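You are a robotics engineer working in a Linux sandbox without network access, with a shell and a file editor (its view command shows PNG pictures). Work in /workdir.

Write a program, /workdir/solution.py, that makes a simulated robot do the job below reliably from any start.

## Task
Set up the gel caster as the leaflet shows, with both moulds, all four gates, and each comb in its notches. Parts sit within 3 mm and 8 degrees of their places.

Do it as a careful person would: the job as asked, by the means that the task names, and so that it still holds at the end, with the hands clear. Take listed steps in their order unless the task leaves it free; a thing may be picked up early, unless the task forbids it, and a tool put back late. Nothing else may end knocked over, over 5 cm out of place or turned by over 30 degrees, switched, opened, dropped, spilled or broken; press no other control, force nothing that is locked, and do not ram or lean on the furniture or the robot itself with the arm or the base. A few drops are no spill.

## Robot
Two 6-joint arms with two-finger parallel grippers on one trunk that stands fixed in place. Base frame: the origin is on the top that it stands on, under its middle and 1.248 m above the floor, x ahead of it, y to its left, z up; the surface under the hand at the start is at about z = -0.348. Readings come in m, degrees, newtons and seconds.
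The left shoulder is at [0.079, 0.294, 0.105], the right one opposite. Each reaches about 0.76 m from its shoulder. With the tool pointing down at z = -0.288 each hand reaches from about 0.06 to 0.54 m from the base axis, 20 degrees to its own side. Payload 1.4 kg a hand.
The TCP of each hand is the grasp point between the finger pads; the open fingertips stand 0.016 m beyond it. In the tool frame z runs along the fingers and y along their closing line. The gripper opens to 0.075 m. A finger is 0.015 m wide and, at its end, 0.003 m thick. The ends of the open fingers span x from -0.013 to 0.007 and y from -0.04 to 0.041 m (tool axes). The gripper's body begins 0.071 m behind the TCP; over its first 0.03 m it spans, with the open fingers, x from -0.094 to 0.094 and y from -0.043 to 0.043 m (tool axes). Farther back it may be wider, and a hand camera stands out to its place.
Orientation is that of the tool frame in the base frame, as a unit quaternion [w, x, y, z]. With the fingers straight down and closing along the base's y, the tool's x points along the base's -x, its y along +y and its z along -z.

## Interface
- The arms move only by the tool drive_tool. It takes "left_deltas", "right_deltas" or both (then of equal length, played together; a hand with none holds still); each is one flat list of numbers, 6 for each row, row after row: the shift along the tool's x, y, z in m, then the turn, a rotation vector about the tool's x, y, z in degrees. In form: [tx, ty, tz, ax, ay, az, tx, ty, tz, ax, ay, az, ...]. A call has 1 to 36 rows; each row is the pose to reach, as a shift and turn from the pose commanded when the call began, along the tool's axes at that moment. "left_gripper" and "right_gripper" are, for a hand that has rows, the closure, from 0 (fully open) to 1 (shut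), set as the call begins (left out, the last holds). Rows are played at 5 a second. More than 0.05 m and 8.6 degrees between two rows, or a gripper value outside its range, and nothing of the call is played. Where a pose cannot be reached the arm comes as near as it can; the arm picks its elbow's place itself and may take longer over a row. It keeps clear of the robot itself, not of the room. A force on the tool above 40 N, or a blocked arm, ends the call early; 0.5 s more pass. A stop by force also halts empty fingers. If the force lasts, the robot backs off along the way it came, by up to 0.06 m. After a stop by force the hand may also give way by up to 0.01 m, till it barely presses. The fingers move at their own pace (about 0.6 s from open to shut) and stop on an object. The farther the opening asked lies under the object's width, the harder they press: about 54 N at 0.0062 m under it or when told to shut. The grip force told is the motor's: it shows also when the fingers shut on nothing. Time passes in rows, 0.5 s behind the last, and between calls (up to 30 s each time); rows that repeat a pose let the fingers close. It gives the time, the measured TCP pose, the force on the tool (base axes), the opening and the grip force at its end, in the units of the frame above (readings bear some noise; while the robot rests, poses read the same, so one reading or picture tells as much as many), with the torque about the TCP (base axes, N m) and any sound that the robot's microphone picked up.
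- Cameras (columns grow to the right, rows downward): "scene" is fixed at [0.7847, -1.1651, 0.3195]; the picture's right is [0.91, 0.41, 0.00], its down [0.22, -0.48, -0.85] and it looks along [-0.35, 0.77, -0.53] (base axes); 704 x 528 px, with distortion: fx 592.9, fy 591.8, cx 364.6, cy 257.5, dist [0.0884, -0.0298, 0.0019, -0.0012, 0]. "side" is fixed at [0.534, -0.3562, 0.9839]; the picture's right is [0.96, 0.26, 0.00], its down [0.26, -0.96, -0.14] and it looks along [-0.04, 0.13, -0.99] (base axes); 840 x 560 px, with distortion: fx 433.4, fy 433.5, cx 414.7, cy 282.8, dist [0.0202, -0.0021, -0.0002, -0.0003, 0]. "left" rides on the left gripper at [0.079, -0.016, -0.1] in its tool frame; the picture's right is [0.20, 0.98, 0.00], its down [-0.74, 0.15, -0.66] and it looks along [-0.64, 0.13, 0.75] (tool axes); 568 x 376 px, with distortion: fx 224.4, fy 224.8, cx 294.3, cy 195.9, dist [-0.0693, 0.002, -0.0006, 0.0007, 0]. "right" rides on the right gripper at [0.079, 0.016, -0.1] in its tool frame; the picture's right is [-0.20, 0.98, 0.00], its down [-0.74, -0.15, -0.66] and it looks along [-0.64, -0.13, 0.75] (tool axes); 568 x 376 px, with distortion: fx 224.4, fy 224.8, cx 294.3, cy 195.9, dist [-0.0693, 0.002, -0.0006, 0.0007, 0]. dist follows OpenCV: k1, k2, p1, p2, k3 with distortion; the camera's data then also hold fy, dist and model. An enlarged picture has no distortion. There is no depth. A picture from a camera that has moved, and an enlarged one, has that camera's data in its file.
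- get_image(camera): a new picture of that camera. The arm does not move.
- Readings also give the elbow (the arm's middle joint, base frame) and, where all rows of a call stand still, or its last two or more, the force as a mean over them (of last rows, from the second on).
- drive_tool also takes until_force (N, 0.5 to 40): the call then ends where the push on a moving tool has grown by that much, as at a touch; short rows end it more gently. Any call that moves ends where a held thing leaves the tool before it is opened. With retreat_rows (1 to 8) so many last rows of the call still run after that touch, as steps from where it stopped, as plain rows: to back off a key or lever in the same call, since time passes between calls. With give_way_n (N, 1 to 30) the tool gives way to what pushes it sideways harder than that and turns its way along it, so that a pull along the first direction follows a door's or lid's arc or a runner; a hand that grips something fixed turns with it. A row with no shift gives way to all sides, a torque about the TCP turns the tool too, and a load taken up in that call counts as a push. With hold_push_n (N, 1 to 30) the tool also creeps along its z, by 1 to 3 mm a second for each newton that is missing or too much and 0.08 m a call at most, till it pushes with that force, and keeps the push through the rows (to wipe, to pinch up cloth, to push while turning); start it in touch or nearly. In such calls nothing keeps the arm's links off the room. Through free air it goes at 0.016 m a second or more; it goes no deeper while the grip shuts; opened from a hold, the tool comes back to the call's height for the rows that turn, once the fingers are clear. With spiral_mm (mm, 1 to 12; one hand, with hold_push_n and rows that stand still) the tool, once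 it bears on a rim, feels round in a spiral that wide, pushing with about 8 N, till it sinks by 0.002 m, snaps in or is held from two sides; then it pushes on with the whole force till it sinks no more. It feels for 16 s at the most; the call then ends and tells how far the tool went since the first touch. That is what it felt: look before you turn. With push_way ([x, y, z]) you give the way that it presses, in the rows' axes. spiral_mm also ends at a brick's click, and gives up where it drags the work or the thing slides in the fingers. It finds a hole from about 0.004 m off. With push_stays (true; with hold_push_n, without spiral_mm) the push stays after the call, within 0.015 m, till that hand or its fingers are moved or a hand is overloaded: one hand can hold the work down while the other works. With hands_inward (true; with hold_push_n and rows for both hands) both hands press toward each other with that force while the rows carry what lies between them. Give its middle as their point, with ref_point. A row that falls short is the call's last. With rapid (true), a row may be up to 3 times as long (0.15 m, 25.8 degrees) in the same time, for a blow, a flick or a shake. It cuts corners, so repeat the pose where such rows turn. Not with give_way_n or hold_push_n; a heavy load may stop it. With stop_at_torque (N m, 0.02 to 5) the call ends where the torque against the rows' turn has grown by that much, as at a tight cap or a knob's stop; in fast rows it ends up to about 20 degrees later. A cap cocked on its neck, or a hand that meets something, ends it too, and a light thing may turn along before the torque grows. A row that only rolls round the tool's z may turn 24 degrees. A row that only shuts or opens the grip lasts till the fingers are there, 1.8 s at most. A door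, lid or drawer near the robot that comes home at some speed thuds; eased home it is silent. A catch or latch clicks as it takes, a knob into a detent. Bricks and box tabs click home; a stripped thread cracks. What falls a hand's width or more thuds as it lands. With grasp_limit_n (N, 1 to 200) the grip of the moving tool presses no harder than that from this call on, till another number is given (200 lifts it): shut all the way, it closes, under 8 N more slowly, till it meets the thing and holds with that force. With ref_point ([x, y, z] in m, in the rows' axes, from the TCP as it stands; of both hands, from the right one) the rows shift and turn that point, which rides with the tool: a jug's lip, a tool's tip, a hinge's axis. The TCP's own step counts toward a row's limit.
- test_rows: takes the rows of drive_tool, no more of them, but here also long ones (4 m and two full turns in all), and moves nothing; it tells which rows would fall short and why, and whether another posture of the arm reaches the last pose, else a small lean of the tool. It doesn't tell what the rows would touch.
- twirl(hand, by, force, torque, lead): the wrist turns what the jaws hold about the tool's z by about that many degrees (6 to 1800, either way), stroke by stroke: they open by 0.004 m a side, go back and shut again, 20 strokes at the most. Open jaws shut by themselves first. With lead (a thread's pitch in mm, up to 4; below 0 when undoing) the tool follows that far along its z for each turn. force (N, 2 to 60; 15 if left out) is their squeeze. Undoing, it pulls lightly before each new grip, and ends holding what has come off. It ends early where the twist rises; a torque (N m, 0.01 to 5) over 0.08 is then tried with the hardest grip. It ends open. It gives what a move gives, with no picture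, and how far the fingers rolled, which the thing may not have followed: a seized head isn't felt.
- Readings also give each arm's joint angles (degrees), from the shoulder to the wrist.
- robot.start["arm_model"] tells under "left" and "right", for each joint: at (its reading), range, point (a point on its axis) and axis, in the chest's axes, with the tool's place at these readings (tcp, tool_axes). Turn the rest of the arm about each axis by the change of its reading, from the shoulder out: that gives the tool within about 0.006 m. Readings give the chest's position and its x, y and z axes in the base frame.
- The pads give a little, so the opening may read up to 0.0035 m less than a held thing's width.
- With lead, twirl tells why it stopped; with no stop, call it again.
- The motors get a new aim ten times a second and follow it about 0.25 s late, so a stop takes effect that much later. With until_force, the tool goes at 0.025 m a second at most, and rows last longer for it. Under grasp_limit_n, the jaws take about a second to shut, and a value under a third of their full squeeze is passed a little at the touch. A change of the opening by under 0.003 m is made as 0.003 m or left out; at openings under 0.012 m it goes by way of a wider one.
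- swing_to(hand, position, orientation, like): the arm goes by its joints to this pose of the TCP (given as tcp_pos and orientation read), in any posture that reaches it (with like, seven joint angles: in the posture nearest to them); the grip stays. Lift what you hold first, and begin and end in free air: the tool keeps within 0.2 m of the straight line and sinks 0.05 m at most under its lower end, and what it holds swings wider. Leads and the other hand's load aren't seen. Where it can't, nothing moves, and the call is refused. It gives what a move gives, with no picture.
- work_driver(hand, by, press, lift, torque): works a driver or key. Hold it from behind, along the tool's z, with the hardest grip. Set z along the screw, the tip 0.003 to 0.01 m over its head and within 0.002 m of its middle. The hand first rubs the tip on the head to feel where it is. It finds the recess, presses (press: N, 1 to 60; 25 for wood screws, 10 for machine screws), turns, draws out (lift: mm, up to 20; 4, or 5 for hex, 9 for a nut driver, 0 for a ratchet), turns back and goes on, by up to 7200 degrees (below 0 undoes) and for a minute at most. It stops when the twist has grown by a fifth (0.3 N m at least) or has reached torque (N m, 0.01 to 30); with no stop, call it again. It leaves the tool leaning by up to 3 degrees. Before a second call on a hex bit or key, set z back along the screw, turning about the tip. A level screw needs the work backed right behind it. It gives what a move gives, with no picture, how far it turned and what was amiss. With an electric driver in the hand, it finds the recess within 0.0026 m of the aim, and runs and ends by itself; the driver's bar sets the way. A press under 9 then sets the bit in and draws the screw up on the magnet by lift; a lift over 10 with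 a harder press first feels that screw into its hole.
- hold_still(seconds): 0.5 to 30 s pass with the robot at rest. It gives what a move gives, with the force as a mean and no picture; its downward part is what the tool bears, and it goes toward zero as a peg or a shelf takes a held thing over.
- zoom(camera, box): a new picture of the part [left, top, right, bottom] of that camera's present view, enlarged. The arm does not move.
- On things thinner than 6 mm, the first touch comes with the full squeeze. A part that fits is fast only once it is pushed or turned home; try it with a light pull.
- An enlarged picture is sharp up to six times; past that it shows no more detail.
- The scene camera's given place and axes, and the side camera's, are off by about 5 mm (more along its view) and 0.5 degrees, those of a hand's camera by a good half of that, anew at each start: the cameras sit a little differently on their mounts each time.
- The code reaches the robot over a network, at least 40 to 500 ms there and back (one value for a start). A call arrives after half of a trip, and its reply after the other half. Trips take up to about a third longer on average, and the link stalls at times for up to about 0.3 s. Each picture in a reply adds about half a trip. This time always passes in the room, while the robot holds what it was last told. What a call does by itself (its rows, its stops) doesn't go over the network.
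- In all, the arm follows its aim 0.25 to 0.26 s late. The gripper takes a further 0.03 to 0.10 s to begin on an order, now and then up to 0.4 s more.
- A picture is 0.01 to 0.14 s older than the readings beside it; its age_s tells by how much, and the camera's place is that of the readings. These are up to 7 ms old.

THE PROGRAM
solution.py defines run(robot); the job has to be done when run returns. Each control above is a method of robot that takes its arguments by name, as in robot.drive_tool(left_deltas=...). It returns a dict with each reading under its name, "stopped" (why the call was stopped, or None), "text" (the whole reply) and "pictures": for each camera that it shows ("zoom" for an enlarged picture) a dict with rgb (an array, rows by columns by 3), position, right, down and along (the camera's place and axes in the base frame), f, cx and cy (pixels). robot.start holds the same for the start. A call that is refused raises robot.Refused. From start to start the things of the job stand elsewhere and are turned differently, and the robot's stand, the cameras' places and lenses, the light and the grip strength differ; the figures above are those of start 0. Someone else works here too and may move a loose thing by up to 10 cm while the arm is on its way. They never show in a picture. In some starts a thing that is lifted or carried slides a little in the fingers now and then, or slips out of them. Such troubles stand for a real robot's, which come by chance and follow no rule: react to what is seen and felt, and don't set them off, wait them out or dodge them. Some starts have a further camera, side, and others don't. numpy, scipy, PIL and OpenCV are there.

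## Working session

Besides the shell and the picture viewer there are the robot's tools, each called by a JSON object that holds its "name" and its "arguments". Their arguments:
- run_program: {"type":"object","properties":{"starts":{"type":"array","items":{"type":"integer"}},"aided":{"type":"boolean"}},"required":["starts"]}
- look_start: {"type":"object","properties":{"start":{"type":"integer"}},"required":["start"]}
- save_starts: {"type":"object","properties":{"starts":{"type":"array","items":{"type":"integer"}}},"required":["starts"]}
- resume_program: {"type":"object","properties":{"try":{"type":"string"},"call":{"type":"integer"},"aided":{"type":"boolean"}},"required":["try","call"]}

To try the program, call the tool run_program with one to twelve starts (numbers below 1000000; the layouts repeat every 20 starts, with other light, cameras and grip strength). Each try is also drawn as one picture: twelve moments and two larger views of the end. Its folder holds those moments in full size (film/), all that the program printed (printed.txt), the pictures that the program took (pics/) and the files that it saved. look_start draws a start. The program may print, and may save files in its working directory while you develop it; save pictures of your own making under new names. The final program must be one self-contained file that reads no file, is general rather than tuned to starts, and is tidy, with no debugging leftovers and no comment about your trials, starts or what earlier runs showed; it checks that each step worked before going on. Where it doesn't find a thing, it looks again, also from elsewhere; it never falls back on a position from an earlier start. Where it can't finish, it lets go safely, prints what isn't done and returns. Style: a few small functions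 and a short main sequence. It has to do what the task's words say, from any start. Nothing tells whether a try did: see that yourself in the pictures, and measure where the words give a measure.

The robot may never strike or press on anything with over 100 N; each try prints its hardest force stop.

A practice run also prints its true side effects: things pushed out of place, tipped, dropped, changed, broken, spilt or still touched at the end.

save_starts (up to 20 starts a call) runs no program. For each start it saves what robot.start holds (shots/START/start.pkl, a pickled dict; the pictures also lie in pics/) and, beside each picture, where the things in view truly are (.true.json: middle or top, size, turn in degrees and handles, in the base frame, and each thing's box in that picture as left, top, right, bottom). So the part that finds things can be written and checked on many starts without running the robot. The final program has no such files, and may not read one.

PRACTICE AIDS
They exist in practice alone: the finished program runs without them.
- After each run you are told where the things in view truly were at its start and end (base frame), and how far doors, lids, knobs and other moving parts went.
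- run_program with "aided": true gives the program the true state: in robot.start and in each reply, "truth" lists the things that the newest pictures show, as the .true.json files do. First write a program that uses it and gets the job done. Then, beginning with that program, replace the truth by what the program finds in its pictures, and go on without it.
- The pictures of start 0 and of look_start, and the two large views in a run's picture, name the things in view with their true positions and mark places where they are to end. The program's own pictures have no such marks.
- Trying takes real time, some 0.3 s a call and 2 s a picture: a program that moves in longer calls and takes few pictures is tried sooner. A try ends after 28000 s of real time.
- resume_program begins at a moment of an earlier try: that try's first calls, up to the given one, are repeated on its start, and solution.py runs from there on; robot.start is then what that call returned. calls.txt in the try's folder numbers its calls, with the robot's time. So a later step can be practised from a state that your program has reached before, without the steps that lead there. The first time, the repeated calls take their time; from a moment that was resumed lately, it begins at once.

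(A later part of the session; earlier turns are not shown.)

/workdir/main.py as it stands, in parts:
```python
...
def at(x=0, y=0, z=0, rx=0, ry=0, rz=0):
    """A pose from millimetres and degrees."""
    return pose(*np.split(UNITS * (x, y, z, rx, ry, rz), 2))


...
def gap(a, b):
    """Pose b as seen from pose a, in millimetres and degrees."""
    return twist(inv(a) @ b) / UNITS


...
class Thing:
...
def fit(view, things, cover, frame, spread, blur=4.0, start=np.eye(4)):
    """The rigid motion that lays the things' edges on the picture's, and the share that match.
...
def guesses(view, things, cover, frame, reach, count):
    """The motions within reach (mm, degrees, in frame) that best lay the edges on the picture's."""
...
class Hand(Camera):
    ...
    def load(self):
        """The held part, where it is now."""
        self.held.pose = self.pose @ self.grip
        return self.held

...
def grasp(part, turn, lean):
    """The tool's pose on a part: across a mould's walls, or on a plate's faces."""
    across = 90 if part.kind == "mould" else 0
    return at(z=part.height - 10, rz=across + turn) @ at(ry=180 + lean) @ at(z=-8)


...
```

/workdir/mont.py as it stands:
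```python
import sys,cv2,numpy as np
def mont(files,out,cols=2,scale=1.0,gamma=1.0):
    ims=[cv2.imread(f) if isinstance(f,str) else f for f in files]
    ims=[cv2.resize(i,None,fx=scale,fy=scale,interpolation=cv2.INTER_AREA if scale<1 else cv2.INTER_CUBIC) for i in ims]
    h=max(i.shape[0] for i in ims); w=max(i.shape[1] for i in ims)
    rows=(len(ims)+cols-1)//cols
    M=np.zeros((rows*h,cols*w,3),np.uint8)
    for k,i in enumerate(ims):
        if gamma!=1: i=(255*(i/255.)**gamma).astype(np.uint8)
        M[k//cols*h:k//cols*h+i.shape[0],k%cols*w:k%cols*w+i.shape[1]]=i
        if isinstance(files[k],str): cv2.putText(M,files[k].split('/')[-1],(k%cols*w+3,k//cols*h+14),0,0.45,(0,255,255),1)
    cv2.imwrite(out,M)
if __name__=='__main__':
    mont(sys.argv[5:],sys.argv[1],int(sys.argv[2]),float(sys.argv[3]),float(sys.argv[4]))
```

{"name": "run_program", "arguments": {"starts": [111,123,23,113,114,116,117,118,124,129,131,139], "aided": true}}

```text
start 111: the program ran to its end; ended at 550 s after 272 calls; force stops 0; side effects: none; picture: runs/019_start111/film.png
truly, at the start (base frame, m): gel mould middle [0.403, -0.155, -0.329], turned 90.0 degrees; casting gate middle [0.459, -0.28, -0.316], turned 90.0 degrees; coarse comb middle [0.459, 0.36, -0.315], turned 90.0 degrees; casting gate middle [0.415, -0.28, -0.316], turned 90.0 degrees; fine comb middle [0.415, 0.36, -0.315], turned 90.0 degrees; gel mould middle [0.403, 0.235, -0.329], turned 90.0 degrees; casting gate middle [0.371, -0.28, -0.316], turned 90.0 degrees; fine comb middle [0.327, 0.36, -0.315], turned 90.0 degrees; casting gate middle [0.327, -0.28, -0.316], turned 90.0 degrees; coarse comb middle [0.371, 0.36, -0.315], turned 90.0 degrees; foil cap middle [0.085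, -0.225, -0.182], turned -85.0 degrees
truly, at the end (base frame, m): gel mould middle [0.404, -0.016, -0.315], turned 90.0 degrees; casting gate middle [0.457, 0.097, -0.31], turned 90.0 degrees; coarse comb middle [0.459, 0.36, -0.315], turned 90.0 degrees; casting gate middle [0.413, -0.28, -0.316], turned 90.0 degrees; fine comb middle [0.415, 0.36, -0.315], turned 90.0 degrees; gel mould middle [0.403, 0.096, -0.315], turned 90.0 degrees; casting gate middle [0.372, -0.28, -0.316], turned 90.0 degrees; fine comb middle [0.327, 0.36, -0.315], turned 90.0 degrees; casting gate middle [0.325, -0.279, -0.316], turned 90.0 degrees; coarse comb middle [0.371, 0.36, -0.315], turned 90.0 degrees; gate holder middle [0.394, -0.28, -0.334], turned 90.0 degrees; foil cap middle [0.085, -0.225, -0.182], turned -85.0 degrees; conical flask middle [0.085, -0.225, -0.26], turned -85.0 degrees; foil cap middle [0.015, -0.135, -0.265], turned -91.0 degrees; gel caster middle [0.412, 0.04, -0.325], turned 90.0 degrees; leaflet middle [0.242, -0.625, -0.215], turned 101.0 degrees
truly, parts that move: rear unit fourth drawer slides from 0 (shut) to 300 (open) mm: 0 at the start, 0 to 0 on the way, 0 at the end
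TROUBLE Trouble the gates keep going astray at call 269
notes ['#155 find gate rack', '#166 find gate rack', '#178 find gate rack', '#190 find gate rack', '#202 find gate rack', '#214 find gate rack', '#226 find gate rack', '#238 find gate rack', '#250 find gate rack', '#262 find gate rack']
looks 64 min score 0.53 median 0.73 real 867 cpu 148

start 123: the program ran to its end; ended at 604 s after 345 calls; force stops 0; side effects: none; picture: runs/019_start123/film.png
truly, at the start (base frame, m): gel mould middle [0.353, -0.155, -0.329], turned 90.0 degrees; casting gate middle [0.409, -0.28, -0.316], turned 90.0 degrees; coarse comb middle [0.409, 0.36, -0.315], turned 90.0 degrees; casting gate middle [0.365, -0.28, -0.316], turned 90.0 degrees; fine comb middle [0.365, 0.36, -0.315], turned 90.0 degrees; gel mould middle [0.353, 0.235, -0.329], turned 90.0 degrees; casting gate middle [0.321, -0.28, -0.316], turned 90.0 degrees; fine comb middle [0.277, 0.36, -0.315], turned 90.0 degrees; casting gate middle [0.277, -0.28, -0.316], turned 90.0 degrees; coarse comb middle [0.321, 0.36, -0.315], turned 90.0 degrees; foil cap middle [0.035, -0.225, -0.182], turned -85.0 degrees
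truly, at the end (base frame, m): gel mould middle [0.354, -0.016, -0.315], turned 90.0 degrees; casting gate middle [0.407, -0.016, -0.31], turned 90.0 degrees; coarse comb middle [0.353, 0.095, -0.302], turned 90.0 degrees; casting gate middle [0.299, -0.016, -0.31], turned 90.0 degrees; fine comb middle [0.321, 0.096, -0.302], turned 90.0 degrees; gel mould middle [0.353, 0.096, -0.315], turned 90.0 degrees; casting gate middle [0.3, 0.096, -0.31], turned 90.0 degrees; fine comb middle [0.354, -0.016, -0.302], turned 90.0 degrees; casting gate middle [0.407, 0.097, -0.31], turned 90.0 degrees; coarse comb middle [0.322, -0.016, -0.302], turned 90.0 degrees; foil cap middle [0.035, -0.225, -0.182], turned -85.0 degrees; remote control middle [-0.02, -0.515, 0.01], turned -98.0 degrees; comb holder middle [0.346, 0.36, -0.328], turned 90.0 degrees; gate holder middle [0.344, -0.28, -0.334], turned 90.0 degrees
truly, parts that move: rear unit fourth drawer slides from 0 (shut) to 300 (open) mm: 0 at the start, 0 to 0 on the way, 0 at the end; film box flap turns from 0 (shut) to 120 (open) degrees: 16 at the start, 16 to 16 on the way, 16 at the end
notes []
looks 123 min score 0.70 median 0.75 real 976 cpu 91

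start 23: the program ran to its end; ended at 468 s after 334 calls; force stops 0; side effects: none; picture: runs/019_start23/film.png
truly, at the start (base frame, m): gel mould middle [0.353, -0.155, -0.329], turned 90.0 degrees; casting gate middle [0.409, -0.28, -0.316], turned 90.0 degrees; coarse comb middle [0.409, 0.36, -0.315], turned 90.0 degrees; casting gate middle [0.365, -0.28, -0.316], turned 90.0 degrees; fine comb middle [0.365, 0.36, -0.315], turned 90.0 degrees; gel mould middle [0.353, 0.235, -0.329], turned 90.0 degrees; casting gate middle [0.321, -0.28, -0.316], turned 90.0 degrees; fine comb middle [0.277, 0.36, -0.315], turned 90.0 degrees; casting gate middle [0.277, -0.28, -0.316], turned 90.0 degrees; coarse comb middle [0.321, 0.36, -0.315], turned 90.0 degrees; foil cap middle [0.035, -0.225, -0.182], turned -85.0 degrees
truly, at the end (base frame, m): gel mould middle [0.353, -0.016, -0.315], turned 90.0 degrees; casting gate middle [0.407, -0.015, -0.31], turned 90.0 degrees; coarse comb middle [0.353, 0.095, -0.302], turned 90.0 degrees; casting gate middle [0.299, -0.016, -0.31], turned 90.0 degrees; fine comb middle [0.321, 0.096, -0.302], turned 90.0 degrees; gel mould middle [0.353, 0.096, -0.315], turned 90.0 degrees; casting gate middle [0.3, 0.096, -0.31], turned 90.0 degrees; fine comb middle [0.354, -0.015, -0.302], turned 90.0 degrees; casting gate middle [0.406, 0.096, -0.31], turned 90.0 degrees; coarse comb middle [0.321, -0.016, -0.302], turned 90.0 degrees; foil cap middle [0.035, -0.225, -0.182], turned -85.0 degrees; remote control middle [-0.02, -0.515, 0.01], turned -98.0 degrees; comb holder middle [0.344, 0.36, -0.328], turned 90.0 degrees; gate holder middle [0.341, -0.28, -0.334], turned 90.0 degrees
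truly, parts that move: film box flap turns from 0 (shut) to 120 (open) degrees: 16 at the start, 16 to 16 on the way, 16 at the end; rear unit fourth drawer slides from 0 (shut) to 300 (open) mm: 0 at the start, 0 to 0 on the way, 0 at the end
notes []
looks 116 min score 0.71 median 0.76 real 815 cpu 89

start 113: the program ran to its end; ended at 578 s after 360 calls; force stops 0; side effects: none; picture: runs/019_start113/film.png
truly, at the start (base frame, m): gel mould middle [0.353, -0.155, -0.329], turned 90.0 degrees; casting gate middle [0.409, -0.28, -0.316], turned 90.0 degrees; coarse comb middle [0.409, 0.36, -0.315], turned 90.0 degrees; casting gate middle [0.365, -0.28, -0.316], turned 90.0 degrees; fine comb middle [0.365, 0.36, -0.315], turned 90.0 degrees; gel mould middle [0.353, 0.235, -0.329], turned 90.0 degrees; casting gate middle [0.321, -0.28, -0.316], turned 90.0 degrees; fine comb middle [0.277, 0.36, -0.315], turned 90.0 degrees; casting gate middle [0.277, -0.28, -0.316], turned 90.0 degrees; coarse comb middle [0.321, 0.36, -0.315], turned 90.0 degrees; foil cap middle [0.035, -0.225, -0.182], turned -85.0 degrees
truly, at the end (base frame, m): gel mould middle [0.353, -0.017, -0.315], turned 90.0 degrees; casting gate middle [0.407, -0.016, -0.31], turned 90.0 degrees; coarse comb middle [0.353, 0.096, -0.302], turned 90.0 degrees; casting gate middle [0.3, -0.017, -0.31], turned 90.0 degrees; fine comb middle [0.354, -0.016, -0.302], turned 90.0 degrees; gel mould middle [0.353, 0.096, -0.315], turned 90.0 degrees; casting gate middle [0.3, 0.096, -0.31], turned 90.0 degrees; fine comb middle [0.321, 0.097, -0.302], turned 90.0 degrees; casting gate middle [0.407, 0.096, -0.31], turned 90.0 degrees; coarse comb middle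 [0.321, -0.016, -0.302], turned 90.0 degrees; foil cap middle [0.035, -0.225, -0.182], turned -85.0 degrees; remote control middle [-0.02, -0.515, 0.01], turned -98.0 degrees; comb holder middle [0.341, 0.36, -0.328], turned 90.0 degrees; gate holder middle [0.345, -0.28, -0.334], turned 90.0 degrees
truly, parts that move: film box flap turns from 0 (shut) to 120 (open) degrees: 16 at the start, 16 to 16 on the way, 16 at the end
notes ['#34 find mould']
looks 125 min score 0.15 median 0.76 real 979 cpu 96

start 114: the program crashed; ended at 464 s after 285 calls; force stops 0; side effects: none; picture: runs/019_start114/film.png
truly, at the start (base frame, m): gel mould middle [0.353, -0.105, -0.329], turned 90.0 degrees; casting gate middle [0.409, -0.23, -0.316], turned 90.0 degrees; coarse comb middle [0.409, 0.41, -0.315], turned 90.0 degrees; casting gate middle [0.365, -0.23, -0.316], turned 90.0 degrees; fine comb middle [0.365, 0.41, -0.315], turned 90.0 degrees; gel mould middle [0.353, 0.285, -0.329], turned 90.0 degrees; casting gate middle [0.321, -0.23, -0.316], turned 90.0 degrees; fine comb middle [0.277, 0.41, -0.315], turned 90.0 degrees; casting gate middle [0.277, -0.23, -0.316], turned 90.0 degrees; coarse comb middle [0.321, 0.41, -0.315], turned 90.0 degrees; foil cap middle [0.035, -0.175, -0.182], turned -85.0 degrees
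truly, at the end (base frame, m): gel mould middle [0.353, 0.034, -0.315], turned 90.0 degrees; casting gate middle [0.299, 0.033, -0.31], turned 90.0 degrees; coarse comb middle [0.321, 0.034, -0.302], turned 90.0 degrees; casting gate middle [0.407, 0.034, -0.31], turned 90.0 degrees; fine comb middle [0.366, 0.41, -0.315], turned 90.0 degrees; gel mould middle [0.353, 0.146, -0.315], turned 90.0 degrees; casting gate middle [0.3, 0.147, -0.31], turned 90.0 degrees; fine comb middle [0.278, 0.41, -0.315], turned 90.0 degrees; casting gate middle [0.407, 0.146, -0.31], turned 90.0 degrees; coarse comb middle [0.322, 0.41, -0.315], turned 90.0 degrees; gel caster middle [0.362, 0.09, -0.325], turned 90.0 degrees; gel kit tray middle [0.343, 0.09, -0.342], turned 90.0 degrees; gate holder middle [0.341, -0.23, -0.334], turned 90.0 degrees; conical flask middle [0.035, -0.175, -0.26], turned -85.0 degrees; foil cap middle [0.035, -0.175, -0.182], turned -85.0 degrees; foil cap middle [-0.035, -0.085, -0.265], turned -91.0 degrees
truly, parts that move: remote control power key slides from 0 (shut) to 1 (open) mm: -0 at the start, -0 to -0 on the way, -0 at the end; remote control mode key slides from 0 (shut) to 1 (open) mm: -0 at the start, -0 to -0 on the way, -0 at the end; remote control up key slides from 0 (shut) to 1 (open) mm: -0 at the start, -0 to -0 on the way, -0 at the end; remote control fan key slides from 0 (shut) to 1 (open) mm: -0 at the start, -0 to -0 on the way, -0 at the end; remote control swing key slides from 0 (shut) to 1 (open) mm: -0 at the start, -0 to -0 on the way, -0 at the end; film box flap turns from 0 (shut) to 120 (open) degrees: 16 at the start, 16 to 16 on the way, 16 at the end
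Traceback (most recent call last):
  File "solution.py", line 3, in run
    def run(robot): dbg.go(robot)
                    ~~~~~~^^^^^^^
  File "/workdir/dbg.py", line 107, in go
    try: (main or m.run)(Spy(robot))
         ~~~~~~~~~~~~~~~^^^^^^^^^^^^
  File "/workdir/main.py", line 826, in run
    job.fill(stage)
    ~~~~~~~~^^^^^^^
  File "/workdir/main.py", line 814, in fill
    self.pick(hand, part, grip)
    ~~~~~~~~~^^^^^^^^^^^^^^^^^^
  File "/workdir/dbg.py", line 56, in g
    out=f(*a,**k)
  File "/workdir/main.py", line 732, in pick
    self.travel(hand, raised(part.pose @ grip, 55))
    ~~~~~~~~~~~^^^^^^^^^^^^^^^^^^^^^^^^^^^^^^^^^^^^
  File "/workdir/main.py", line 703, in travel
    hand.move(end, 25)
    ~~~~~~~~~^^^^^^^^^
  File "/workdir/main.py", line 543, in move
    self.step(goal, speed)
    ~~~~~~~~~^^^^^^^^^^^^^
  File "/workdir/main.py", line 529, in step
    self.drive(self.line(self.as_read(goal), speed))
    ~~~~~~~~~~^^^^^^^^^^^^^^^^^^^^^^^^^^^^^^^^^^^^^^
  File "/workdir/main.py", line 518, in drive
    self.reply = self.robot.drive_tool(**{self.name + "_deltas": np.ravel(rows).tolist()}, **options)
                 ~~~~~~~~~~~~~~~~~~~~~^^^^^^^^^^^^^^^^^^^^^^^^^^^^^^^^^^^^^^^^^^^^^^^^^^^^^^^^^^^^^^^
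  File "/workdir/dbg.py", line 43, in g
    out=f(**kw); S['calls']+=1
Refused: row 10 steps farther than a row can; nothing moved

start 116: the program ran to its end; ended at 118 s after 85 calls; force stops 0; side effects: none; picture: runs/019_start116/film.png
truly, at the start (base frame, m): gel mould middle [0.353, -0.155, -0.329], turned 90.0 degrees; casting gate middle [0.409, -0.28, -0.316], turned 90.0 degrees; coarse comb middle [0.409, 0.36, -0.315], turned 90.0 degrees; casting gate middle [0.365, -0.28, -0.316], turned 90.0 degrees; fine comb middle [0.365, 0.36, -0.315], turned 90.0 degrees; gel mould middle [0.353, 0.235, -0.329], turned 90.0 degrees; casting gate middle [0.321, -0.28, -0.316], turned 90.0 degrees; fine comb middle [0.277, 0.36, -0.315], turned 90.0 degrees; casting gate middle [0.277, -0.28, -0.316], turned 90.0 degrees; coarse comb middle [0.321, 0.36, -0.315], turned 90.0 degrees; foil cap middle [0.035, -0.225, -0.182], turned -85.0 degrees
truly, at the end (base frame, m): gel mould middle [0.354, -0.015, -0.315], turned 90.0 degrees; casting gate middle [0.409, -0.28, -0.316], turned 90.0 degrees; coarse comb middle [0.409, 0.36, -0.315], turned 90.0 degrees; casting gate middle [0.365, -0.28, -0.316], turned 90.0 degrees; fine comb middle [0.365, 0.36, -0.315], turned 90.0 degrees; gel mould middle [0.353, 0.096, -0.315], turned 90.0 degrees; casting gate middle [0.321, -0.28, -0.316], turned 90.0 degrees; fine comb middle [0.277, 0.36, -0.315], turned 90.0 degrees; casting gate middle [0.277, -0.28, -0.316], turned 90.0 degrees; coarse comb middle [0.321, 0.36, -0.315], turned 90.0 degrees; gel caster middle [0.362, 0.04, -0.325], turned 90.0 degrees; gel kit tray middle [0.343, 0.04, -0.342], turned 90.0 degrees; comb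 holder middle [0.343, 0.36, -0.328], turned 90.0 degrees; gate holder middle [0.343, -0.28, -0.334], turned 90.0 degrees; foil cap middle [0.035, -0.225, -0.182], turned -85.0 degrees; sealing film box middle [-0.025, 0.23, -0.285], turned -96.0 degrees
truly, parts that move: film box flap turns from 0 (shut) to 120 (open) degrees: 16 at the start, 16 to 16 on the way, 16 at the end; rear unit fourth drawer slides from 0 (shut) to 300 (open) mm: 0 at the start, 0 to 0 on the way, 0 at the end
TROUBLE Dropped the mould slipped out of the left hand at call 82
notes ['#82 stopped in row 10 (left hand): the held thing left the tool; the commanded pose is now the measured one stopped in row 10 (left hand): the held thing left the tool; the commanded pose is now the measured one']
looks 19 min score 0.66 median 0.74 real 272 cpu 36

start 117: the program ran to its end; ended at 506 s after 353 calls; force stops 0; side effects: none; picture: runs/019_start117/film.png
truly, at the start (base frame, m): gel mould middle [0.353, -0.155, -0.329], turned 90.0 degrees; casting gate middle [0.409, -0.28, -0.316], turned 90.0 degrees; coarse comb middle [0.409, 0.36, -0.315], turned 90.0 degrees; casting gate middle [0.365, -0.28, -0.316], turned 90.0 degrees; fine comb middle [0.365, 0.36, -0.315], turned 90.0 degrees; gel mould middle [0.353, 0.235, -0.329], turned 90.0 degrees; casting gate middle [0.321, -0.28, -0.316], turned 90.0 degrees; fine comb middle [0.277, 0.36, -0.315], turned 90.0 degrees; casting gate middle [0.277, -0.28, -0.316], turned 90.0 degrees; coarse comb middle [0.321, 0.36, -0.315], turned 90.0 degrees; foil cap middle [0.035, -0.225, -0.182], turned -85.0 degrees
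truly, at the end (base frame, m): gel mould middle [0.353, -0.016, -0.315], turned 90.0 degrees; casting gate middle [0.406, -0.016, -0.31], turned 90.0 degrees; coarse comb middle [0.354, 0.094, -0.302], turned 90.0 degrees; casting gate middle [0.299, -0.016, -0.31], turned 90.0 degrees; fine comb middle [0.321, 0.096, -0.302], turned 90.0 degrees; gel mould middle [0.353, 0.096, -0.315], turned 90.0 degrees; casting gate middle [0.299, 0.095, -0.31], turned 90.0 degrees; fine comb middle [0.352, -0.016, -0.302], turned 90.0 degrees; casting gate middle [0.406, 0.096, -0.31], turned 90.0 degrees; coarse comb middle [0.321, -0.016, -0.302], turned 90.0 degrees; foil cap middle [0.035, -0.225, -0.182], turned -85.0 degrees; remote control middle [-0.02, -0.515, 0.01], turned -98.0 degrees; comb holder middle [0.344, 0.36, -0.328], turned 91.0 degrees; gate holder middle [0.344, -0.28, -0.334], turned 90.0 degrees
truly, parts that move: film box flap turns from 0 (shut) to 120 (open) degrees: 16 at the start, 16 to 16 on the way, 16 at the end; rear unit fourth drawer slides from 0 (shut) to 300 (open) mm: 0 at the start, 0 to 0 on the way, 0 at the end
notes []
looks 125 min score 0.63 median 0.74 real 875 cpu 89

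start 118: the program ran to its end; ended at 541 s after 352 calls; force stops 0; side effects: none; picture: runs/019_start118/film.png
truly, at the start (base frame, m): gel mould middle [0.353, -0.155, -0.329], turned 90.0 degrees; casting gate middle [0.409, -0.28, -0.316], turned 90.0 degrees; coarse comb middle [0.409, 0.36, -0.315], turned 90.0 degrees; casting gate middle [0.365, -0.28, -0.316], turned 90.0 degrees; fine comb middle [0.365, 0.36, -0.315], turned 90.0 degrees; gel mould middle [0.353, 0.235, -0.329], turned 90.0 degrees; casting gate middle [0.321, -0.28, -0.316], turned 90.0 degrees; fine comb middle [0.277, 0.36, -0.315], turned 90.0 degrees; casting gate middle [0.277, -0.28, -0.316], turned 90.0 degrees; coarse comb middle [0.321, 0.36, -0.315], turned 90.0 degrees; foil cap middle [0.035, -0.225, -0.182], turned -85.0 degrees
truly, at the end (base frame, m): gel mould middle [0.354, -0.016, -0.315], turned 90.0 degrees; casting gate middle [0.407, -0.015, -0.31], turned 90.0 degrees; coarse comb middle [0.354, 0.096, -0.302], turned 90.0 degrees; casting gate middle [0.3, -0.016, -0.31], turned 90.0 degrees; fine comb middle [0.354, -0.015, -0.302], turned 90.0 degrees; gel mould middle [0.353, 0.096, -0.315], turned 90.0 degrees; casting gate middle [0.3, 0.097, -0.31], turned 90.0 degrees; fine comb middle [0.321, 0.097, -0.302], turned 90.0 degrees; casting gate middle [0.406, 0.096, -0.31], turned 90.0 degrees; coarse comb middle [0.322, -0.016, -0.302], turned 90.0 degrees; foil cap middle [0.035, -0.225, -0.182], turned -85.0 degrees; remote control middle [-0.02, -0.515, 0.01], turned -98.0 degrees; comb holder middle [0.343, 0.36, -0.328], turned 90.0 degrees; gate holder middle [0.344, -0.28, -0.334], turned 90.0 degrees
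truly, parts that move: film box flap turns from 0 (shut) to 120 (open) degrees: 16 at the start, 16 to 16 on the way, 16 at the end; rear unit fourth drawer slides from 0 (shut) to 300 (open) mm: 0 at the start, 0 to 0 on the way, 0 at the end
notes []
looks 125 min score 0.67 median 0.74 real 894 cpu 90

start 124: the program ran to its end; ended at 144 s after 125 calls; force stops 0; side effects: none; picture: runs/019_start124/film.png
truly, at the start (base frame, m): gel mould middle [0.297, 0.105, 0.019], turned -90.0 degrees; casting gate middle [0.241, 0.23, 0.032], turned -90.0 degrees; coarse comb middle [0.241, -0.41, 0.033], turned -90.0 degrees; casting gate middle [0.285, 0.23, 0.032], turned -90.0 degrees; fine comb middle [0.285, -0.41, 0.033], turned -90.0 degrees; gel mould middle [0.297, -0.285, 0.019], turned -90.0 degrees; casting gate middle [0.329, 0.23, 0.032], turned -90.0 degrees; fine comb middle [0.373, -0.41, 0.033], turned -90.0 degrees; casting gate middle [0.373, 0.23, 0.032], turned -90.0 degrees; coarse comb middle [0.329, -0.41, 0.033], turned -90.0 degrees; gate holder middle [0.307, 0.23, 0.014], turned -90.0 degrees; comb holder middle [0.307, -0.41, 0.02], turned -90.0 degrees; gel caster middle [0.288, -0.09, 0.023], turned -90.0 degrees; gel kit tray middle [0.307, -0.09, 0.006], turned -90.0 degrees; leaflet middle [0.26, 0.607, 0.133], turned -68.0 degrees; foil cap middle [0.615, 0.175, 0.166], turned 95.0 degrees
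truly, at the end (base frame, m): gel mould middle [0.297, -0.034, 0.033], turned -90.0 degrees; casting gate middle [0.241, 0.23, 0.032], turned -90.0 degrees; coarse comb middle [0.241, -0.41, 0.033], turned -90.0 degrees; casting gate middle [0.285, 0.23, 0.032], turned -90.0 degrees; fine comb middle [0.285, -0.41, 0.033], turned -90.0 degrees; gel mould middle [0.288, -0.146, 0.035], turned -90.0 degrees; casting gate middle [0.329, 0.23, 0.032], turned -90.0 degrees; fine comb middle [0.373, -0.41, 0.033], turned -90.0 degrees; casting gate middle [0.373, 0.23, 0.032], turned -90.0 degrees; coarse comb middle [0.329, -0.41, 0.033], turned -90.0 degrees; gel caster middle [0.288, -0.09, 0.023], turned -90.0 degrees; gel kit tray middle [0.307, -0.09, 0.006], turned -90.0 degrees; gate holder middle [0.307, 0.23, 0.014], turned -90.0 degrees; comb holder middle [0.307, -0.41, 0.02], turned -90.0 degrees; foil cap middle [0.615, 0.175, 0.166], turned 95.0 degrees; conical flask middle [0.615, 0.175, 0.088], turned 95.0 degrees
TROUBLE Trouble the mould is not in its seat at call 122
notes ['#85 jam mould', '#105 jam mould']
looks 39 min score 0.65 median 0.76 real 373 cpu 43

start 129: the program ran to its end; ended at 509 s after 336 calls; force stops 0; side effects: none; picture: runs/019_start129/film.png
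truly, at the start (base frame, m): gel mould middle [0.297, 0.205, 0.019], turned -90.0 degrees; casting gate middle [0.241, 0.33, 0.032], turned -90.0 degrees; coarse comb middle [0.241, -0.31, 0.033], turned -90.0 degrees; casting gate middle [0.285, 0.33, 0.032], turned -90.0 degrees; fine comb middle [0.285, -0.31, 0.033], turned -90.0 degrees; gel mould middle [0.297, -0.185, 0.019], turned -90.0 degrees; casting gate middle [0.329, 0.33, 0.032], turned -90.0 degrees; fine comb middle [0.373, -0.31, 0.033], turned -90.0 degrees; casting gate middle [0.373, 0.33, 0.032], turned -90.0 degrees; coarse comb middle [0.329, -0.31, 0.033], turned -90.0 degrees; comb holder middle [0.307, -0.31, 0.02], turned -90.0 degrees; gate holder middle [0.307, 0.33, 0.014], turned -90.0 degrees; foil cap middle [0.615, 0.275, 0.166], turned 95.0 degrees; gel caster middle [0.288, 0.01, 0.023], turned -90.0 degrees; gel kit tray middle [0.307, 0.01, 0.006], turned -90.0 degrees; conical flask middle [0.615, 0.275, 0.088], turned 95.0 degrees
truly, at the end (base frame, m): gel mould middle [0.297, 0.067, 0.033], turned -90.0 degrees; casting gate middle [0.35, 0.067, 0.038], turned -90.0 degrees; coarse comb middle [0.298, -0.047, 0.046], turned -90.0 degrees; casting gate middle [0.244, 0.067, 0.038], turned -90.0 degrees; fine comb middle [0.329, -0.046, 0.046], turned -90.0 degrees; gel mould middle [0.297, -0.046, 0.033], turned -90.0 degrees; casting gate middle [0.243, -0.045, 0.038], turned -90.0 degrees; fine comb middle [0.297, 0.065, 0.046], turned -90.0 degrees; casting gate middle [0.351, -0.045, 0.038], turned -90.0 degrees; coarse comb middle [0.329, 0.066, 0.046], turned -90.0 degrees; comb holder middle [0.313, -0.31, 0.02], turned -90.0 degrees; gate holder middle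 [0.311, 0.33, 0.014], turned -90.0 degrees; foil cap middle [0.615, 0.275, 0.166], turned 95.0 degrees; conical flask middle [0.615, 0.275, 0.088], turned 95.0 degrees; gel caster middle [0.288, 0.01, 0.023], turned -90.0 degrees; gel kit tray middle [0.307, 0.01, 0.006], turned -90.0 degrees
truly, parts that move: film box flap turns from 0 (shut) to 120 (open) degrees: 16 at the start, 16 to 16 on the way, 16 at the end; rear unit fourth drawer slides from 0 (shut) to 300 (open) mm: 0 at the start, 0 to 0 on the way, 0 at the end
notes []
looks 115 min score 0.72 median 0.77 real 892 cpu 112

start 131: the program ran to its end; ended at 607 s after 393 calls; force stops 0; side effects: none; picture: runs/019_start131/film.png
truly, at the start (base frame, m): gel mould middle [0.403, -0.155, -0.329], turned 90.0 degrees; casting gate middle [0.459, -0.28, -0.316], turned 90.0 degrees; coarse comb middle [0.459, 0.36, -0.315], turned 90.0 degrees; casting gate middle [0.415, -0.28, -0.316], turned 90.0 degrees; fine comb middle [0.415, 0.36, -0.315], turned 90.0 degrees; gel mould middle [0.403, 0.235, -0.329], turned 90.0 degrees; casting gate middle [0.371, -0.28, -0.316], turned 90.0 degrees; fine comb middle [0.327, 0.36, -0.315], turned 90.0 degrees; casting gate middle [0.327, -0.28, -0.316], turned 90.0 degrees; coarse comb middle [0.371, 0.36, -0.315], turned 90.0 degrees; foil cap middle [0.085, -0.225, -0.182], turned -85.0 degrees; film box flap middle [0.006, 0.232, -0.211], turned to 16.0 degrees (shut 0.0, open 120.0)
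truly, at the end (base frame, m): gel mould middle [0.403, -0.016, -0.315], turned 90.0 degrees; casting gate middle [0.457, 0.097, -0.31], turned 90.0 degrees; coarse comb middle [0.404, 0.095, -0.302], turned 90.0 degrees; casting gate middle [0.35, -0.016, -0.31], turned 90.0 degrees; fine comb middle [0.372, 0.097, -0.302], turned 90.0 degrees; gel mould middle [0.404, 0.096, -0.315], turned 90.0 degrees; casting gate middle [0.457, -0.016, -0.31], turned 90.0 degrees; fine comb middle [0.402, -0.015, -0.302], turned 90.0 degrees; casting gate middle [0.35, 0.097, -0.31], turned 90.0 degrees; coarse comb middle [0.37, -0.016, -0.302], turned 90.0 degrees; foil cap middle [0.085, -0.225, -0.182], turned -85.0 degrees; remote control middle [0.03, -0.515, 0.01], turned -98.0 degrees; gate holder middle [0.393, -0.28, -0.334], turned 90.0 degrees; comb holder middle [0.391, 0.36, -0.328], turned 90.0 degrees
truly, parts that move: film box flap turns from 0 (shut) to 120 (open) degrees: 16 at the start, 16 to 16 on the way, 16 at the end
notes []
looks 142 min score 0.69 median 0.75 real 998 cpu 101

start 139: the program ran to its end; ended at 542 s after 321 calls; force stops 0; side effects: none; picture: runs/019_start139/film.png
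truly, at the start (base frame, m): gel mould middle [0.297, 0.205, 0.019], turned -90.0 degrees; casting gate middle [0.241, 0.33, 0.032], turned -90.0 degrees; coarse comb middle [0.241, -0.31, 0.033], turned -90.0 degrees; casting gate middle [0.285, 0.33, 0.032], turned -90.0 degrees; fine comb middle [0.285, -0.31, 0.033], turned -90.0 degrees; gel mould middle [0.297, -0.185, 0.019], turned -90.0 degrees; casting gate middle [0.329, 0.33, 0.032], turned -90.0 degrees; fine comb middle [0.373, -0.31, 0.033], turned -90.0 degrees; casting gate middle [0.373, 0.33, 0.032], turned -90.0 degrees; coarse comb middle [0.329, -0.31, 0.033], turned -90.0 degrees; comb holder middle [0.307, -0.31, 0.02], turned -90.0 degrees; gate holder middle [0.307, 0.33, 0.014], turned -90.0 degrees; foil cap middle [0.615, 0.275, 0.166], turned 95.0 degrees; gel caster middle [0.288, 0.01, 0.023], turned -90.0 degrees; gel kit tray middle [0.307, 0.01, 0.006], turned -90.0 degrees; conical flask middle [0.615, 0.275, 0.088], turned 95.0 degrees
truly, at the end (base frame, m): gel mould middle [0.297, 0.066, 0.033], turned -90.0 degrees; casting gate middle [0.243, 0.067, 0.038], turned -90.0 degrees; coarse comb middle [0.297, -0.047, 0.046], turned -91.0 degrees; casting gate middle [0.243, -0.045, 0.038], turned -90.0 degrees; fine comb middle [0.329, -0.047, 0.046], turned -90.0 degrees; gel mould middle [0.297, -0.046, 0.033], turned -90.0 degrees; casting gate middle [0.35, -0.045, 0.038], turned -90.0 degrees; fine comb middle [0.298, 0.065, 0.046], turned -90.0 degrees; casting gate middle [0.35, 0.067, 0.038], turned -90.0 degrees; coarse comb middle [0.33, 0.067, 0.046], turned -90.0 degrees; comb holder middle [0.312, -0.31, 0.02], turned -91.0 degrees; gate holder middle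 [0.31, 0.33, 0.014], turned -90.0 degrees; foil cap middle [0.615, 0.275, 0.166], turned 95.0 degrees; conical flask middle [0.615, 0.275, 0.088], turned 95.0 degrees; gel caster middle [0.288, 0.01, 0.023], turned -90.0 degrees; gel kit tray middle [0.307, 0.01, 0.006], turned -90.0 degrees
truly, parts that move: film box flap turns from 0 (shut) to 120 (open) degrees: 16 at the start, 16 to 16 on the way, 16 at the end; rear unit fourth drawer slides from 0 (shut) to 300 (open) mm: 0 at the start, 0 to 0 on the way, 0 at the end
notes []
looks 112 min score 0.72 median 0.77 real 901 cpu 88
```

```bash
cd /workdir; cat solution.py; awk '/PICK/{n++} n==5' runs/019_start111/log.txt | cut -c1-200 | head -22; echo ----; tail -14 runs/019_start114/log.txt | cut -c1-250; echo ----; tail -12 runs/019_start116/log.txt | cut -c1-250
```

```text
import sys; sys.path.insert(0,'/workdir')
import dbg
def run(robot): dbg.go(robot)
PICK right gate [368.6 -276.5 -332.1] lean -15
   #153 t272 r rows 2 d [0.0 -0.0 0.0 -0.0 -0.0 0.0] F [0.0 0.1 -1.3] w 22.4 g 0  
   #154 t277 r rows 21 d [-63.2 -1.0 346.2 -11.1 -11.8 -86.4] F [-0.6 0.8 1.4] w 22.4 g 0  
 L46 #155 r gate rack sc 0.57 corr [-0.5 -0.2 -2.1] base [390.6 -277.7 -93.0] hand [-10.5 0.5 -56.3 -0.1 0.8 1.0]
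FIND gate rack
   #156 t286 r rows 21 d [-22.8 31.4 -75.6 14.6 7.2 84.8] F [0.0 -0.7 -0.3] w 22.4 g 0  
 C6 side gate rack True sc 0.68 vote 0.95 guess [-6 41  1  0] got [-5 -5  1  0]
----
    held 0.80 [-0.1 0.4 13.6 -0.0 -0.3 -0.2] slid [0.4 -0.3 0.4 -0.4 0.0 -0.3]
   #276 t453 l rows 4 d [1.1 -0.6 8.0 -0.0 0.1 -0.1] F [-0.6 1.5 1.6] w 4.3 g 36  
 L98 #277 l caster sc 0.78 corr [-1.4 3.7 1.7] base [348.8 70.4 86.9]
    held 0.81 [-0.8 -0.2 6.0 0.2 -0.2 -0.2] slid [0.5 -0.2 0.4 -0.3 -0.0 -0.2]
   #278 t455 l rows 4 d [0.8 -0.2 8.4 0.1 0.0 -0.1] F [-0.9 1.7 6.6] w 4.3 g 37  
 L99 #279 l caster sc 0.78 corr [-0.8 3.7 1.5] base [348.7 71.0 87.0]
    held 0.82 [-0.2 0.1 -0.9 0.1 0.1 0.3] slid [0.4 -0.2 0.4 -0.3 0.0 -0.2]
   #280 t457 l rows 2 d [0.0 0.0 0.0 -0.0 -0.0 -0.0] F [-0.3 0.7 1.6] w 22.3 g 0  
   #281 t459 l rows 5 d [-5.0 1.2 -31.6 -0.0 -0.0 0.0] F [1.2 -0.4 -1.4] w 22.3 g 0  
 L100 #282 l caster sc 0.78 corr [-2.6 3.9 1.5] base [349.8 69.9 86.9]
    measure 0.82 [-0.5 0.2 -0.2 0.2 -0.0 0.5]
PICK left coarse comb [323.3 418.9 -320.0] lean -5
   #283 t462 l rows 2 d [0.0 0.0 0.0 -0.0 -0.0 -0.0] F [1.4 -0.2 -2.1] w 22.3 g 0  
   #284 t463 l rows 2 d [-1.4 0.4 -8.6 -0.0 -0.0 0.0] F [1.3 -1.8 -2.4] w 22.3 g 0  
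----
 L17 #77 l caster sc 0.75 corr [0.2 0.9 -4.1] base [347.4 40.0 89.3]
    held 0.42 [-2.4 -1.4 33.9 -9.3 2.1 2.2] slid [0.7 -1.8 2.8 -1.0 0.9 0.4]
   #78 t111 l rows 10 d [1.9 -1.7 4.9 2.3 -9.2 2.0] F [-2.3 1.3 1.8] w 57.6 g 18  
 L18 #79 l caster sc 0.75 corr [3.1 0.5 -4.0] base [345.7 40.7 88.9]
    held 0.50 [2.3 5.4 23.2 6.7 -2.4 -1.2] slid [1.8 2.7 -3.4 5.7 -1.0 -1.2]
   #80 t114 l rows 9 d [1.6 0.9 -5.5 -2.6 6.7 -1.1] F [-1.6 -0.2 1.2] w 57.6 g 17  
 L19 #81 l caster sc 0.74 corr [0.6 0.6 -4.1] base [347.1 41.3 89.3]
    held 0.39 [-0.3 1.4 24.4 7.8 0.8 0.2] slid [1.8 4.2 -5.2 12.9 -0.5 -0.2]
   #82 t117 l rows 10 d [-2.7 0.2 -3.9 0.7 7.8 0.4] F [0.3 0.1 -0.1] w 45.6 g 0 stopped in row 10 (left hand): the held thing left the tool; the commanded pose is now the measured one stopped in row 10 (left hand): the held thing left the tool; the c
TROUBLE Dropped the mould slipped out of the left hand at call 82
notes ['#82 stopped in row 10 (left hand): the held thing left the tool; the commanded pose is now the measured one stopped in row 10 (left hand): the held thing left the tool; the commanded pose is now the measured one']
looks 19 min score 0.66 median 0.74 real 272 cpu 36
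```

```bash
cd /workdir && awk '/PICK/{n++} n==2' runs/019_start124/log.txt | cut -c1-170 | head -60
```

```text
PICK right mould [296.5 -280.0 -5.0] lean -5
   #62 t72 r rows 2 d [-0.0 0.0 0.0 -0.0 -0.0 -0.0] F [-2.2 0.9 -1.0] w 75.1 g 0  
   #63 t74 r rows 7 d [23.6 121.0 58.5 -0.6 -5.0 -0.6] F [1.9 0.7 0.2] w 75.1 g 0  
   #64 t76 r rows 3 d [0.2 -0.9 15.2 0.7 -0.7 1.0] F [-0.7 -0.4 0.9] w 75.1 g 0  
 L13 #65 r mould sc 0.80 corr [-13.7 0.4 -3.5] base [290.0 -287.5 -89.3] hand [-12.3 8.9 -53.2 -3.2 -4.8 0.8]
   #66 t79 r rows 9 d [10.5 -10.3 26.6 3.2 4.8 -0.8] F [-0.2 -0.7 0.9] w 75.1 g 0  
 L14 #67 r mould sc 0.77 corr [-15.6 0.4 -3.6] base [290.5 -287.3 -89.4] hand [-2.5 -1.3 -23.9 -0.3 -0.3 0.2]
   #68 t81 r rows 6 d [1.1 1.4 24.0 0.3 0.3 -0.2] F [-2.3 -1.0 0.5] w 75.1 g 0  
 L15 #69 r mould sc 0.79 corr [-16.1 0.4 -3.6] base [290.4 -287.2 -89.3] hand [0.5 -0.4 1.3 -0.0 0.2 -0.1]
   #70 t83 r rows 2 d [-0.0 0.0 0.0 0.0 -0.0 -0.0] F [-0.6 -0.6 1.5] w 57.8 g 17  
   #71 t84 r rows 5 d [-0.7 -0.4 -30.0 -0.0 -0.0 0.0] F [-0.4 -0.6 -2.0] w 57.8 g 17  
PLACE right [56.0 0.0 14.0]
   #72 t86 r rows 6 d [-1.6 -0.9 -61.3 -0.0 0.0 0.0] F [-0.8 0.2 -1.8] w 57.8 g 17  
   #73 t88 r rows 7 d [-4.2 136.5 0.7 -0.2 0.1 1.3] F [-2.0 -2.3 -1.0] w 57.8 g 17  
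   #74 t89 r rows 3 d [0.2 -0.4 24.6 0.1 -0.0 0.3] F [-0.3 0.2 0.1] w 57.8 g 17  
 L16 #75 r caster sc 0.77 corr [-15.6 1.3 -3.4] base [291.6 -99.5 -89.5]
    held 0.52 [-3.5 -0.0 55.3 -2.6 0.3 -1.8] slid [0.5 -1.8 3.4 -2.1 -0.7 -0.5]
   #76 t93 r rows 8 d [1.5 -3.2 26.8 0.1 -2.6 -1.8] F [1.8 1.0 3.7] w 57.8 g 17  
 L17 #77 r caster sc 0.77 corr [-14.7 1.7 -3.2] base [290.7 -98.5 -89.4]
    held 0.54 [0.4 -0.6 29.5 -0.4 0.4 0.0] slid [0.5 -1.9 3.4 -2.1 -0.7 -0.3]
   #78 t95 r rows 5 d [0.3 0.4 9.0 0.1 -0.2 -0.0] F [0.6 -0.3 5.0] w 57.8 g 17  
 L18 #79 r caster sc 0.77 corr [-14.5 1.7 -3.1] base [290.5 -98.6 -89.5]
    held 0.46 [-0.3 4.9 6.3 2.2 0.1 -0.0] slid [0.6 -0.8 -12.1 -0.2 -0.8 -0.6]
   #80 t97 r rows 4 d [1.8 -0.2 -7.0 0.0 1.1 -0.0] F [-1.1 0.1 0.2] w 57.8 g 17  
 L19 #81 r caster sc 0.74 corr [-15.0 1.9 -3.2] base [290.6 -99.0 -89.6]
    held 0.46 [0.1 2.9 11.7 -1.6 -0.4 -0.1] slid [0.9 -1.6 -8.6 -3.4 -1.2 -0.5]
   #82 t99 r rows 4 d [2.7 0.1 6.0 -0.1 -0.8 -0.0] F [4.0 1.7 4.2] w 57.8 g 18  
 L20 #83 r caster sc 0.74 corr [-14.7 1.7 -3.3] base [290.2 -98.9 -89.5]
    held 0.58 [0.2 0.2 9.5 -11.8 0.3 1.1] slid [1.1 -3.4 -6.7 -14.5 -0.7 0.5]
   #84 t101 r rows 6 d [5.4 0.4 11.4 0.2 -5.9 0.4] F [1.1 -1.3 16.4] w 57.8 g 17  
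 L21 #85 r caster sc 0.75 corr [-11.4 2.0 -3.3] base [289.2 -99.1 -89.4]
    held 0.46 [-0.8 2.3 13.1 -6.9 0.9 2.1] slid [0.4 -4.5 1.1 -17.1 0.1 1.3]
JAM
   #86 t103 r rows 5 d [-4.6 -0.4 -22.0 0.0 -0.0 0.0] F [0.2 0.5 -1.9] w 57.8 g 18  
 L22 #87 r caster sc 0.78 corr [-13.2 1.8 -3.0] base [290.7 -99.0 -89.6]
    held 0.49 [1.4 -6.1 23.5 -9.7 -0.5 -0.1] slid [1.6 -5.5 -2.4 -17.7 -1.0 0.1]
   #88 t106 r rows 10 d [-2.0 1.1 -4.5 -0.5 -9.7 -0.1] F [1.5 0.2 0.7] w 57.8 g 17  
 L23 #89 r caster sc 0.77 corr [-9.5 2.2 -2.9] base [290.5 -99.9 -89.6]
    held 0.42 [-2.2 -2.2 40.7 2.8 1.4 1.6] slid [0.5 -3.3 2.8 -14.2 -0.1 1.2]
   #90 t109 r rows 8 d [0.8 -1.4 12.5 1.9 2.8 1.1] F [-0.4 0.0 3.7] w 57.8 g 18  
 L24 #91 r caster sc 0.76 corr [-10.7 2.1 -3.0] base [290.1 -99.5 -89.4]
    held 0.44 [-0.2 -1.9 38.4 -1.2 0.2 -0.9] slid [0.2 -5.3 13.7 -16.0 -0.1 0.4]
   #92 t112 r rows 8 d [1.3 0.2 9.9 -0.1 -1.2 -0.9] F [-2.9 0.5 17.5] w 58.1 g 20  
 L25 #93 r caster sc 0.76 corr [-9.7 2.2 -3.1] base [291.1 -100.7 -89.9]
    held 0.46 [-1.2 -2.2 31.7 2.1 0.5 0.3] slid [-0.4 -5.6 12.9 -13.8 0.6 0.4]
   #94 t114 r rows 8 d [-1.6 -0.9 4.0 0.5 2.1 0.1] F [-0.7 0.4 5.5] w 57.8 g 18  
 L26 #95 r caster sc 0.77 corr [-11.1 2.2 -3.1] base [291.4 -100.2 -89.8]
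    held 0.80 [1.7 6.2 17.1 11.1 -0.5 -1.3] slid [1.9 -0.5 4.0 -2.2 -0.2 -0.7]
   #96 t117 r rows 10 d [-1.3 0.9 -12.1 -0.8 11.1 -1.2] F [-0.1 -0.5 1.1] w 57.8 g 18  
 L27 #97 r caster sc 0.76 corr [-14.9 1.8 -3.1] base [291.3 -99.5 -89.7]
    held 0.80 [0.8 1.0 23.0 0.3 -0.3 -0.1] slid [1.8 -0.4 3.9 -2.1 -0.2 -0.7]
   #98 t120 r rows 9 d [0.4 0.5 -5.6 -0.3 0.3 -0.1] F [0.5 0.8 0.0] w 57.8 g 18  
 L28 #99 r caster sc 0.77 corr [-15.1 1.9 -3.1] base [291.5 -99.5 -89.7]
    held 0.80 [0.0 -0.6 28.8 -0.1 0.0 0.0] slid [1.9 -0.4 3.9 -2.1 -0.2 -0.7]
   #100 t122 r rows 4 d [0.2 0.3 8.3 0.0 -0.1 0.0] F [0.7 0.3 0.1] w 57.8 g 18  
 L29 #101 r caster sc 0.77 corr [-14.8 1.8 -3.2] base [291.6 -99.5 -89.7]
    held 0.80 [-0.1 -0.4 20.3 0.0 0.1 0.0] slid [1.8 -0.4 4.0 -2.1 -0.2 -0.7]
   #102 t124 r rows 4 d [0.3 0.1 7.3 0.0 0.0 0.0] F [-0.9 -0.6 -0.1] w 57.8 g 18  
 L30 #103 r caster sc 0.76 corr [-15.0 1.8 -3.1] base [291.7 -99.9 -89.8]
    held 0.47 [-1.7 -4.5 -1.4 -10.5 -0.1 1.4] slid [0.0 -4.7 -10.4 -12.6 -0.3 0.7]
```

```bash
cd /workdir && awk '/PLACE/{n++} n==2' runs/019_start116/log.txt | cut -c1-170 | head -9; python3 mont.py v/m.png 2 1 1 runs/019_start124/L016.jpg runs/019_start124/L028.jpg runs/019_start111/L046.jpg runs/019_start116/L016.jpg; cat > t27.py <<'E'
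from t11 import *
from main import *
import main
for f in ('124/L016','124/L017','124/L018','124/L030','116/L016','116/L017'):
    d=load('runs/019_start'+f+'.pkl'); view=d['view']
    part=Thing(d['held'],d['pose']@d['taken']); cover=d['fingers']+d['grp']
    pinch = part.pose @ grasp(part, 0, 0) @ at(z=8)
    print(f)
    for st in [np.eye(4),pinch@at(z=5)@inv(pinch)]+guesses(view,[part],cover,pinch,(0,0,12,0,18,0),5):
        mo,sc=fit(view,[part],cover,pinch,(1.2,.3,4,.4,3,.4),4,st)
        print('  ',gap(pinch,st@pinch)[[2,4]],gap(pinch,mo@pinch),'%.2f'%sc)
E
python3 t27.py
```

```text
PLACE left [56.0 0.0 14.0]
   #72 t100 l rows 6 d [-2.2 -1.3 -60.3 -0.0 0.0 0.0] F [1.2 -0.2 -2.2] w 57.6 g 18  
   #73 t102 l rows 6 d [-3.7 -123.0 3.2 0.0 0.2 -1.4] F [-1.9 1.3 0.3] w 57.6 g 18  
   #74 t103 l rows 3 d [1.1 2.2 24.8 -0.5 0.0 -0.9] F [-0.9 1.2 1.3] w 57.6 g 18  
 L16 #75 l caster sc 0.73 corr [2.4 0.6 -3.9] base [346.8 41.3 89.2]
    held 0.43 [-11.1 -1.1 48.9 7.8 -1.4 0.2] slid [2.0 2.3 -1.4 8.2 -1.0 -1.4]
   #76 t108 l rows 10 d [-4.2 -11.6 20.8 -1.6 7.8 0.3] F [-1.7 1.2 5.0] w 57.6 g 17  
 L17 #77 l caster sc 0.75 corr [0.2 0.9 -4.1] base [347.4 40.0 89.3]
    held 0.42 [-2.4 -1.4 33.9 -9.3 2.1 2.2] slid [0.7 -1.8 2.8 -1.0 0.9 0.4]
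124/L016
   [0.0 0.0] [-0.2 -1.7 0.1 0.1 -0.1 -0.4] 0.78
   [5.0 0.0] [-2.1 -1.1 5.2 0.3 -3.2 -0.3] 0.56
   [8.0 -18.0] [0.3 -0.7 6.1 0.7 -18.1 0.3] 0.48
   [-2.0 3.6] [1.1 -0.3 -3.4 0.7 2.1 0.5] 0.52
   [-12.0 10.8] [-0.8 -0.0 -10.9 0.1 9.9 -0.6] 0.41
124/L017
   [-0.0 0.0] [-0.2 -1.7 0.0 0.1 0.2 -0.4] 0.79
   [5.0 0.0] [-1.9 -1.1 5.3 0.3 -3.1 -0.3] 0.57
   [8.0 -18.0] [-0.2 -0.8 7.4 0.5 -17.0 0.6] 0.49
   [-2.0 3.6] [1.2 -0.2 -3.4 0.7 2.1 0.3] 0.54
   [-12.0 10.8] [-0.2 0.0 -11.3 0.1 10.1 -0.5] 0.40
   [-12.0 -10.8] [-0.1 0.2 -9.7 0.5 -6.2 0.1] 0.41
124/L018
   [0.0 0.0] [-1.4 -1.3 3.0 0.5 1.2 0.3] 0.51
   [5.0 0.0] [-1.4 -1.1 5.5 0.3 -0.9 0.6] 0.48
   [2.0 -14.4] [0.4 -0.5 3.0 0.2 -11.2 -0.1] 0.43
   [-8.0 18.0] [0.2 0.5 -8.1 -0.0 17.3 -0.9] 0.43
   [12.0 0.0] [0.7 -0.3 12.1 0.8 0.2 0.6] 0.46
   [10.0 18.0] [-1.9 -0.6 9.1 0.6 13.9 -0.8] 0.52
124/L030
   [-0.0 -0.0] [-2.0 -1.0 1.4 0.6 -1.4 0.6] 0.56
   [5.0 -0.0] [1.6 -0.7 2.8 1.0 -0.8 1.0] 0.50
   [12.0 -7.2] [0.7 -0.1 10.5 0.8 -7.3 0.7] 0.41
   [-2.0 -14.4] [-0.1 -0.6 -1.2 0.0 -10.9 -0.0] 0.45
   [12.0 14.4] [0.4 0.1 10.9 0.3 12.6 -0.7] 0.47
   [-6.0 3.6] [-0.3 -1.8 -4.0 0.2 2.1 0.7] 0.81
   [-12.0 10.8] [0.7 0.4 -12.9 -0.0 9.1 -0.3] 0.46
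116/L016
   [0.0 -0.0] [1.1 -1.3 -2.4 0.6 1.4 1.1] 0.36
   [5.0 0.0] [-0.7 -1.9 2.5 0.7 -1.6 0.4] 0.54
   [4.0 -10.8] [0.6 -1.7 1.6 1.0 -8.2 1.4] 0.43
   [12.0 -18.0] [0.6 -1.6 8.3 0.4 -15.5 0.3] 0.40
   [0.0 0.0] [1.1 -1.3 -2.4 0.6 1.4 1.1] 0.36
   [-12.0 10.8] [0.7 -1.8 -13.2 0.7 11.1 0.6] 0.35
   [-12.0 -18.0] [-0.1 -1.5 -10.6 -0.1 -10.0 0.2] 0.25
116/L017
   [0.0 0.0] [1.5 -1.0 -2.8 -0.9 1.0 -0.4] 0.42
   [5.0 0.0] [-0.4 -1.9 2.4 1.0 -2.0 0.4] 0.53
   [0.0 0.0] [1.5 -1.0 -2.8 -0.9 1.0 -0.4] 0.42
   [6.0 -14.4] [1.8 -1.4 2.9 0.1 -13.5 -0.2] 0.37
   [2.0 10.8] [0.7 -1.8 -0.5 0.7 5.8 0.7] 0.35
   [-12.0 10.8] [0.5 -1.9 -13.1 0.7 10.9 0.6] 0.36
   [-12.0 -18.0] [0.5 -1.5 -10.7 0.0 -10.5 0.3] 0.27
```

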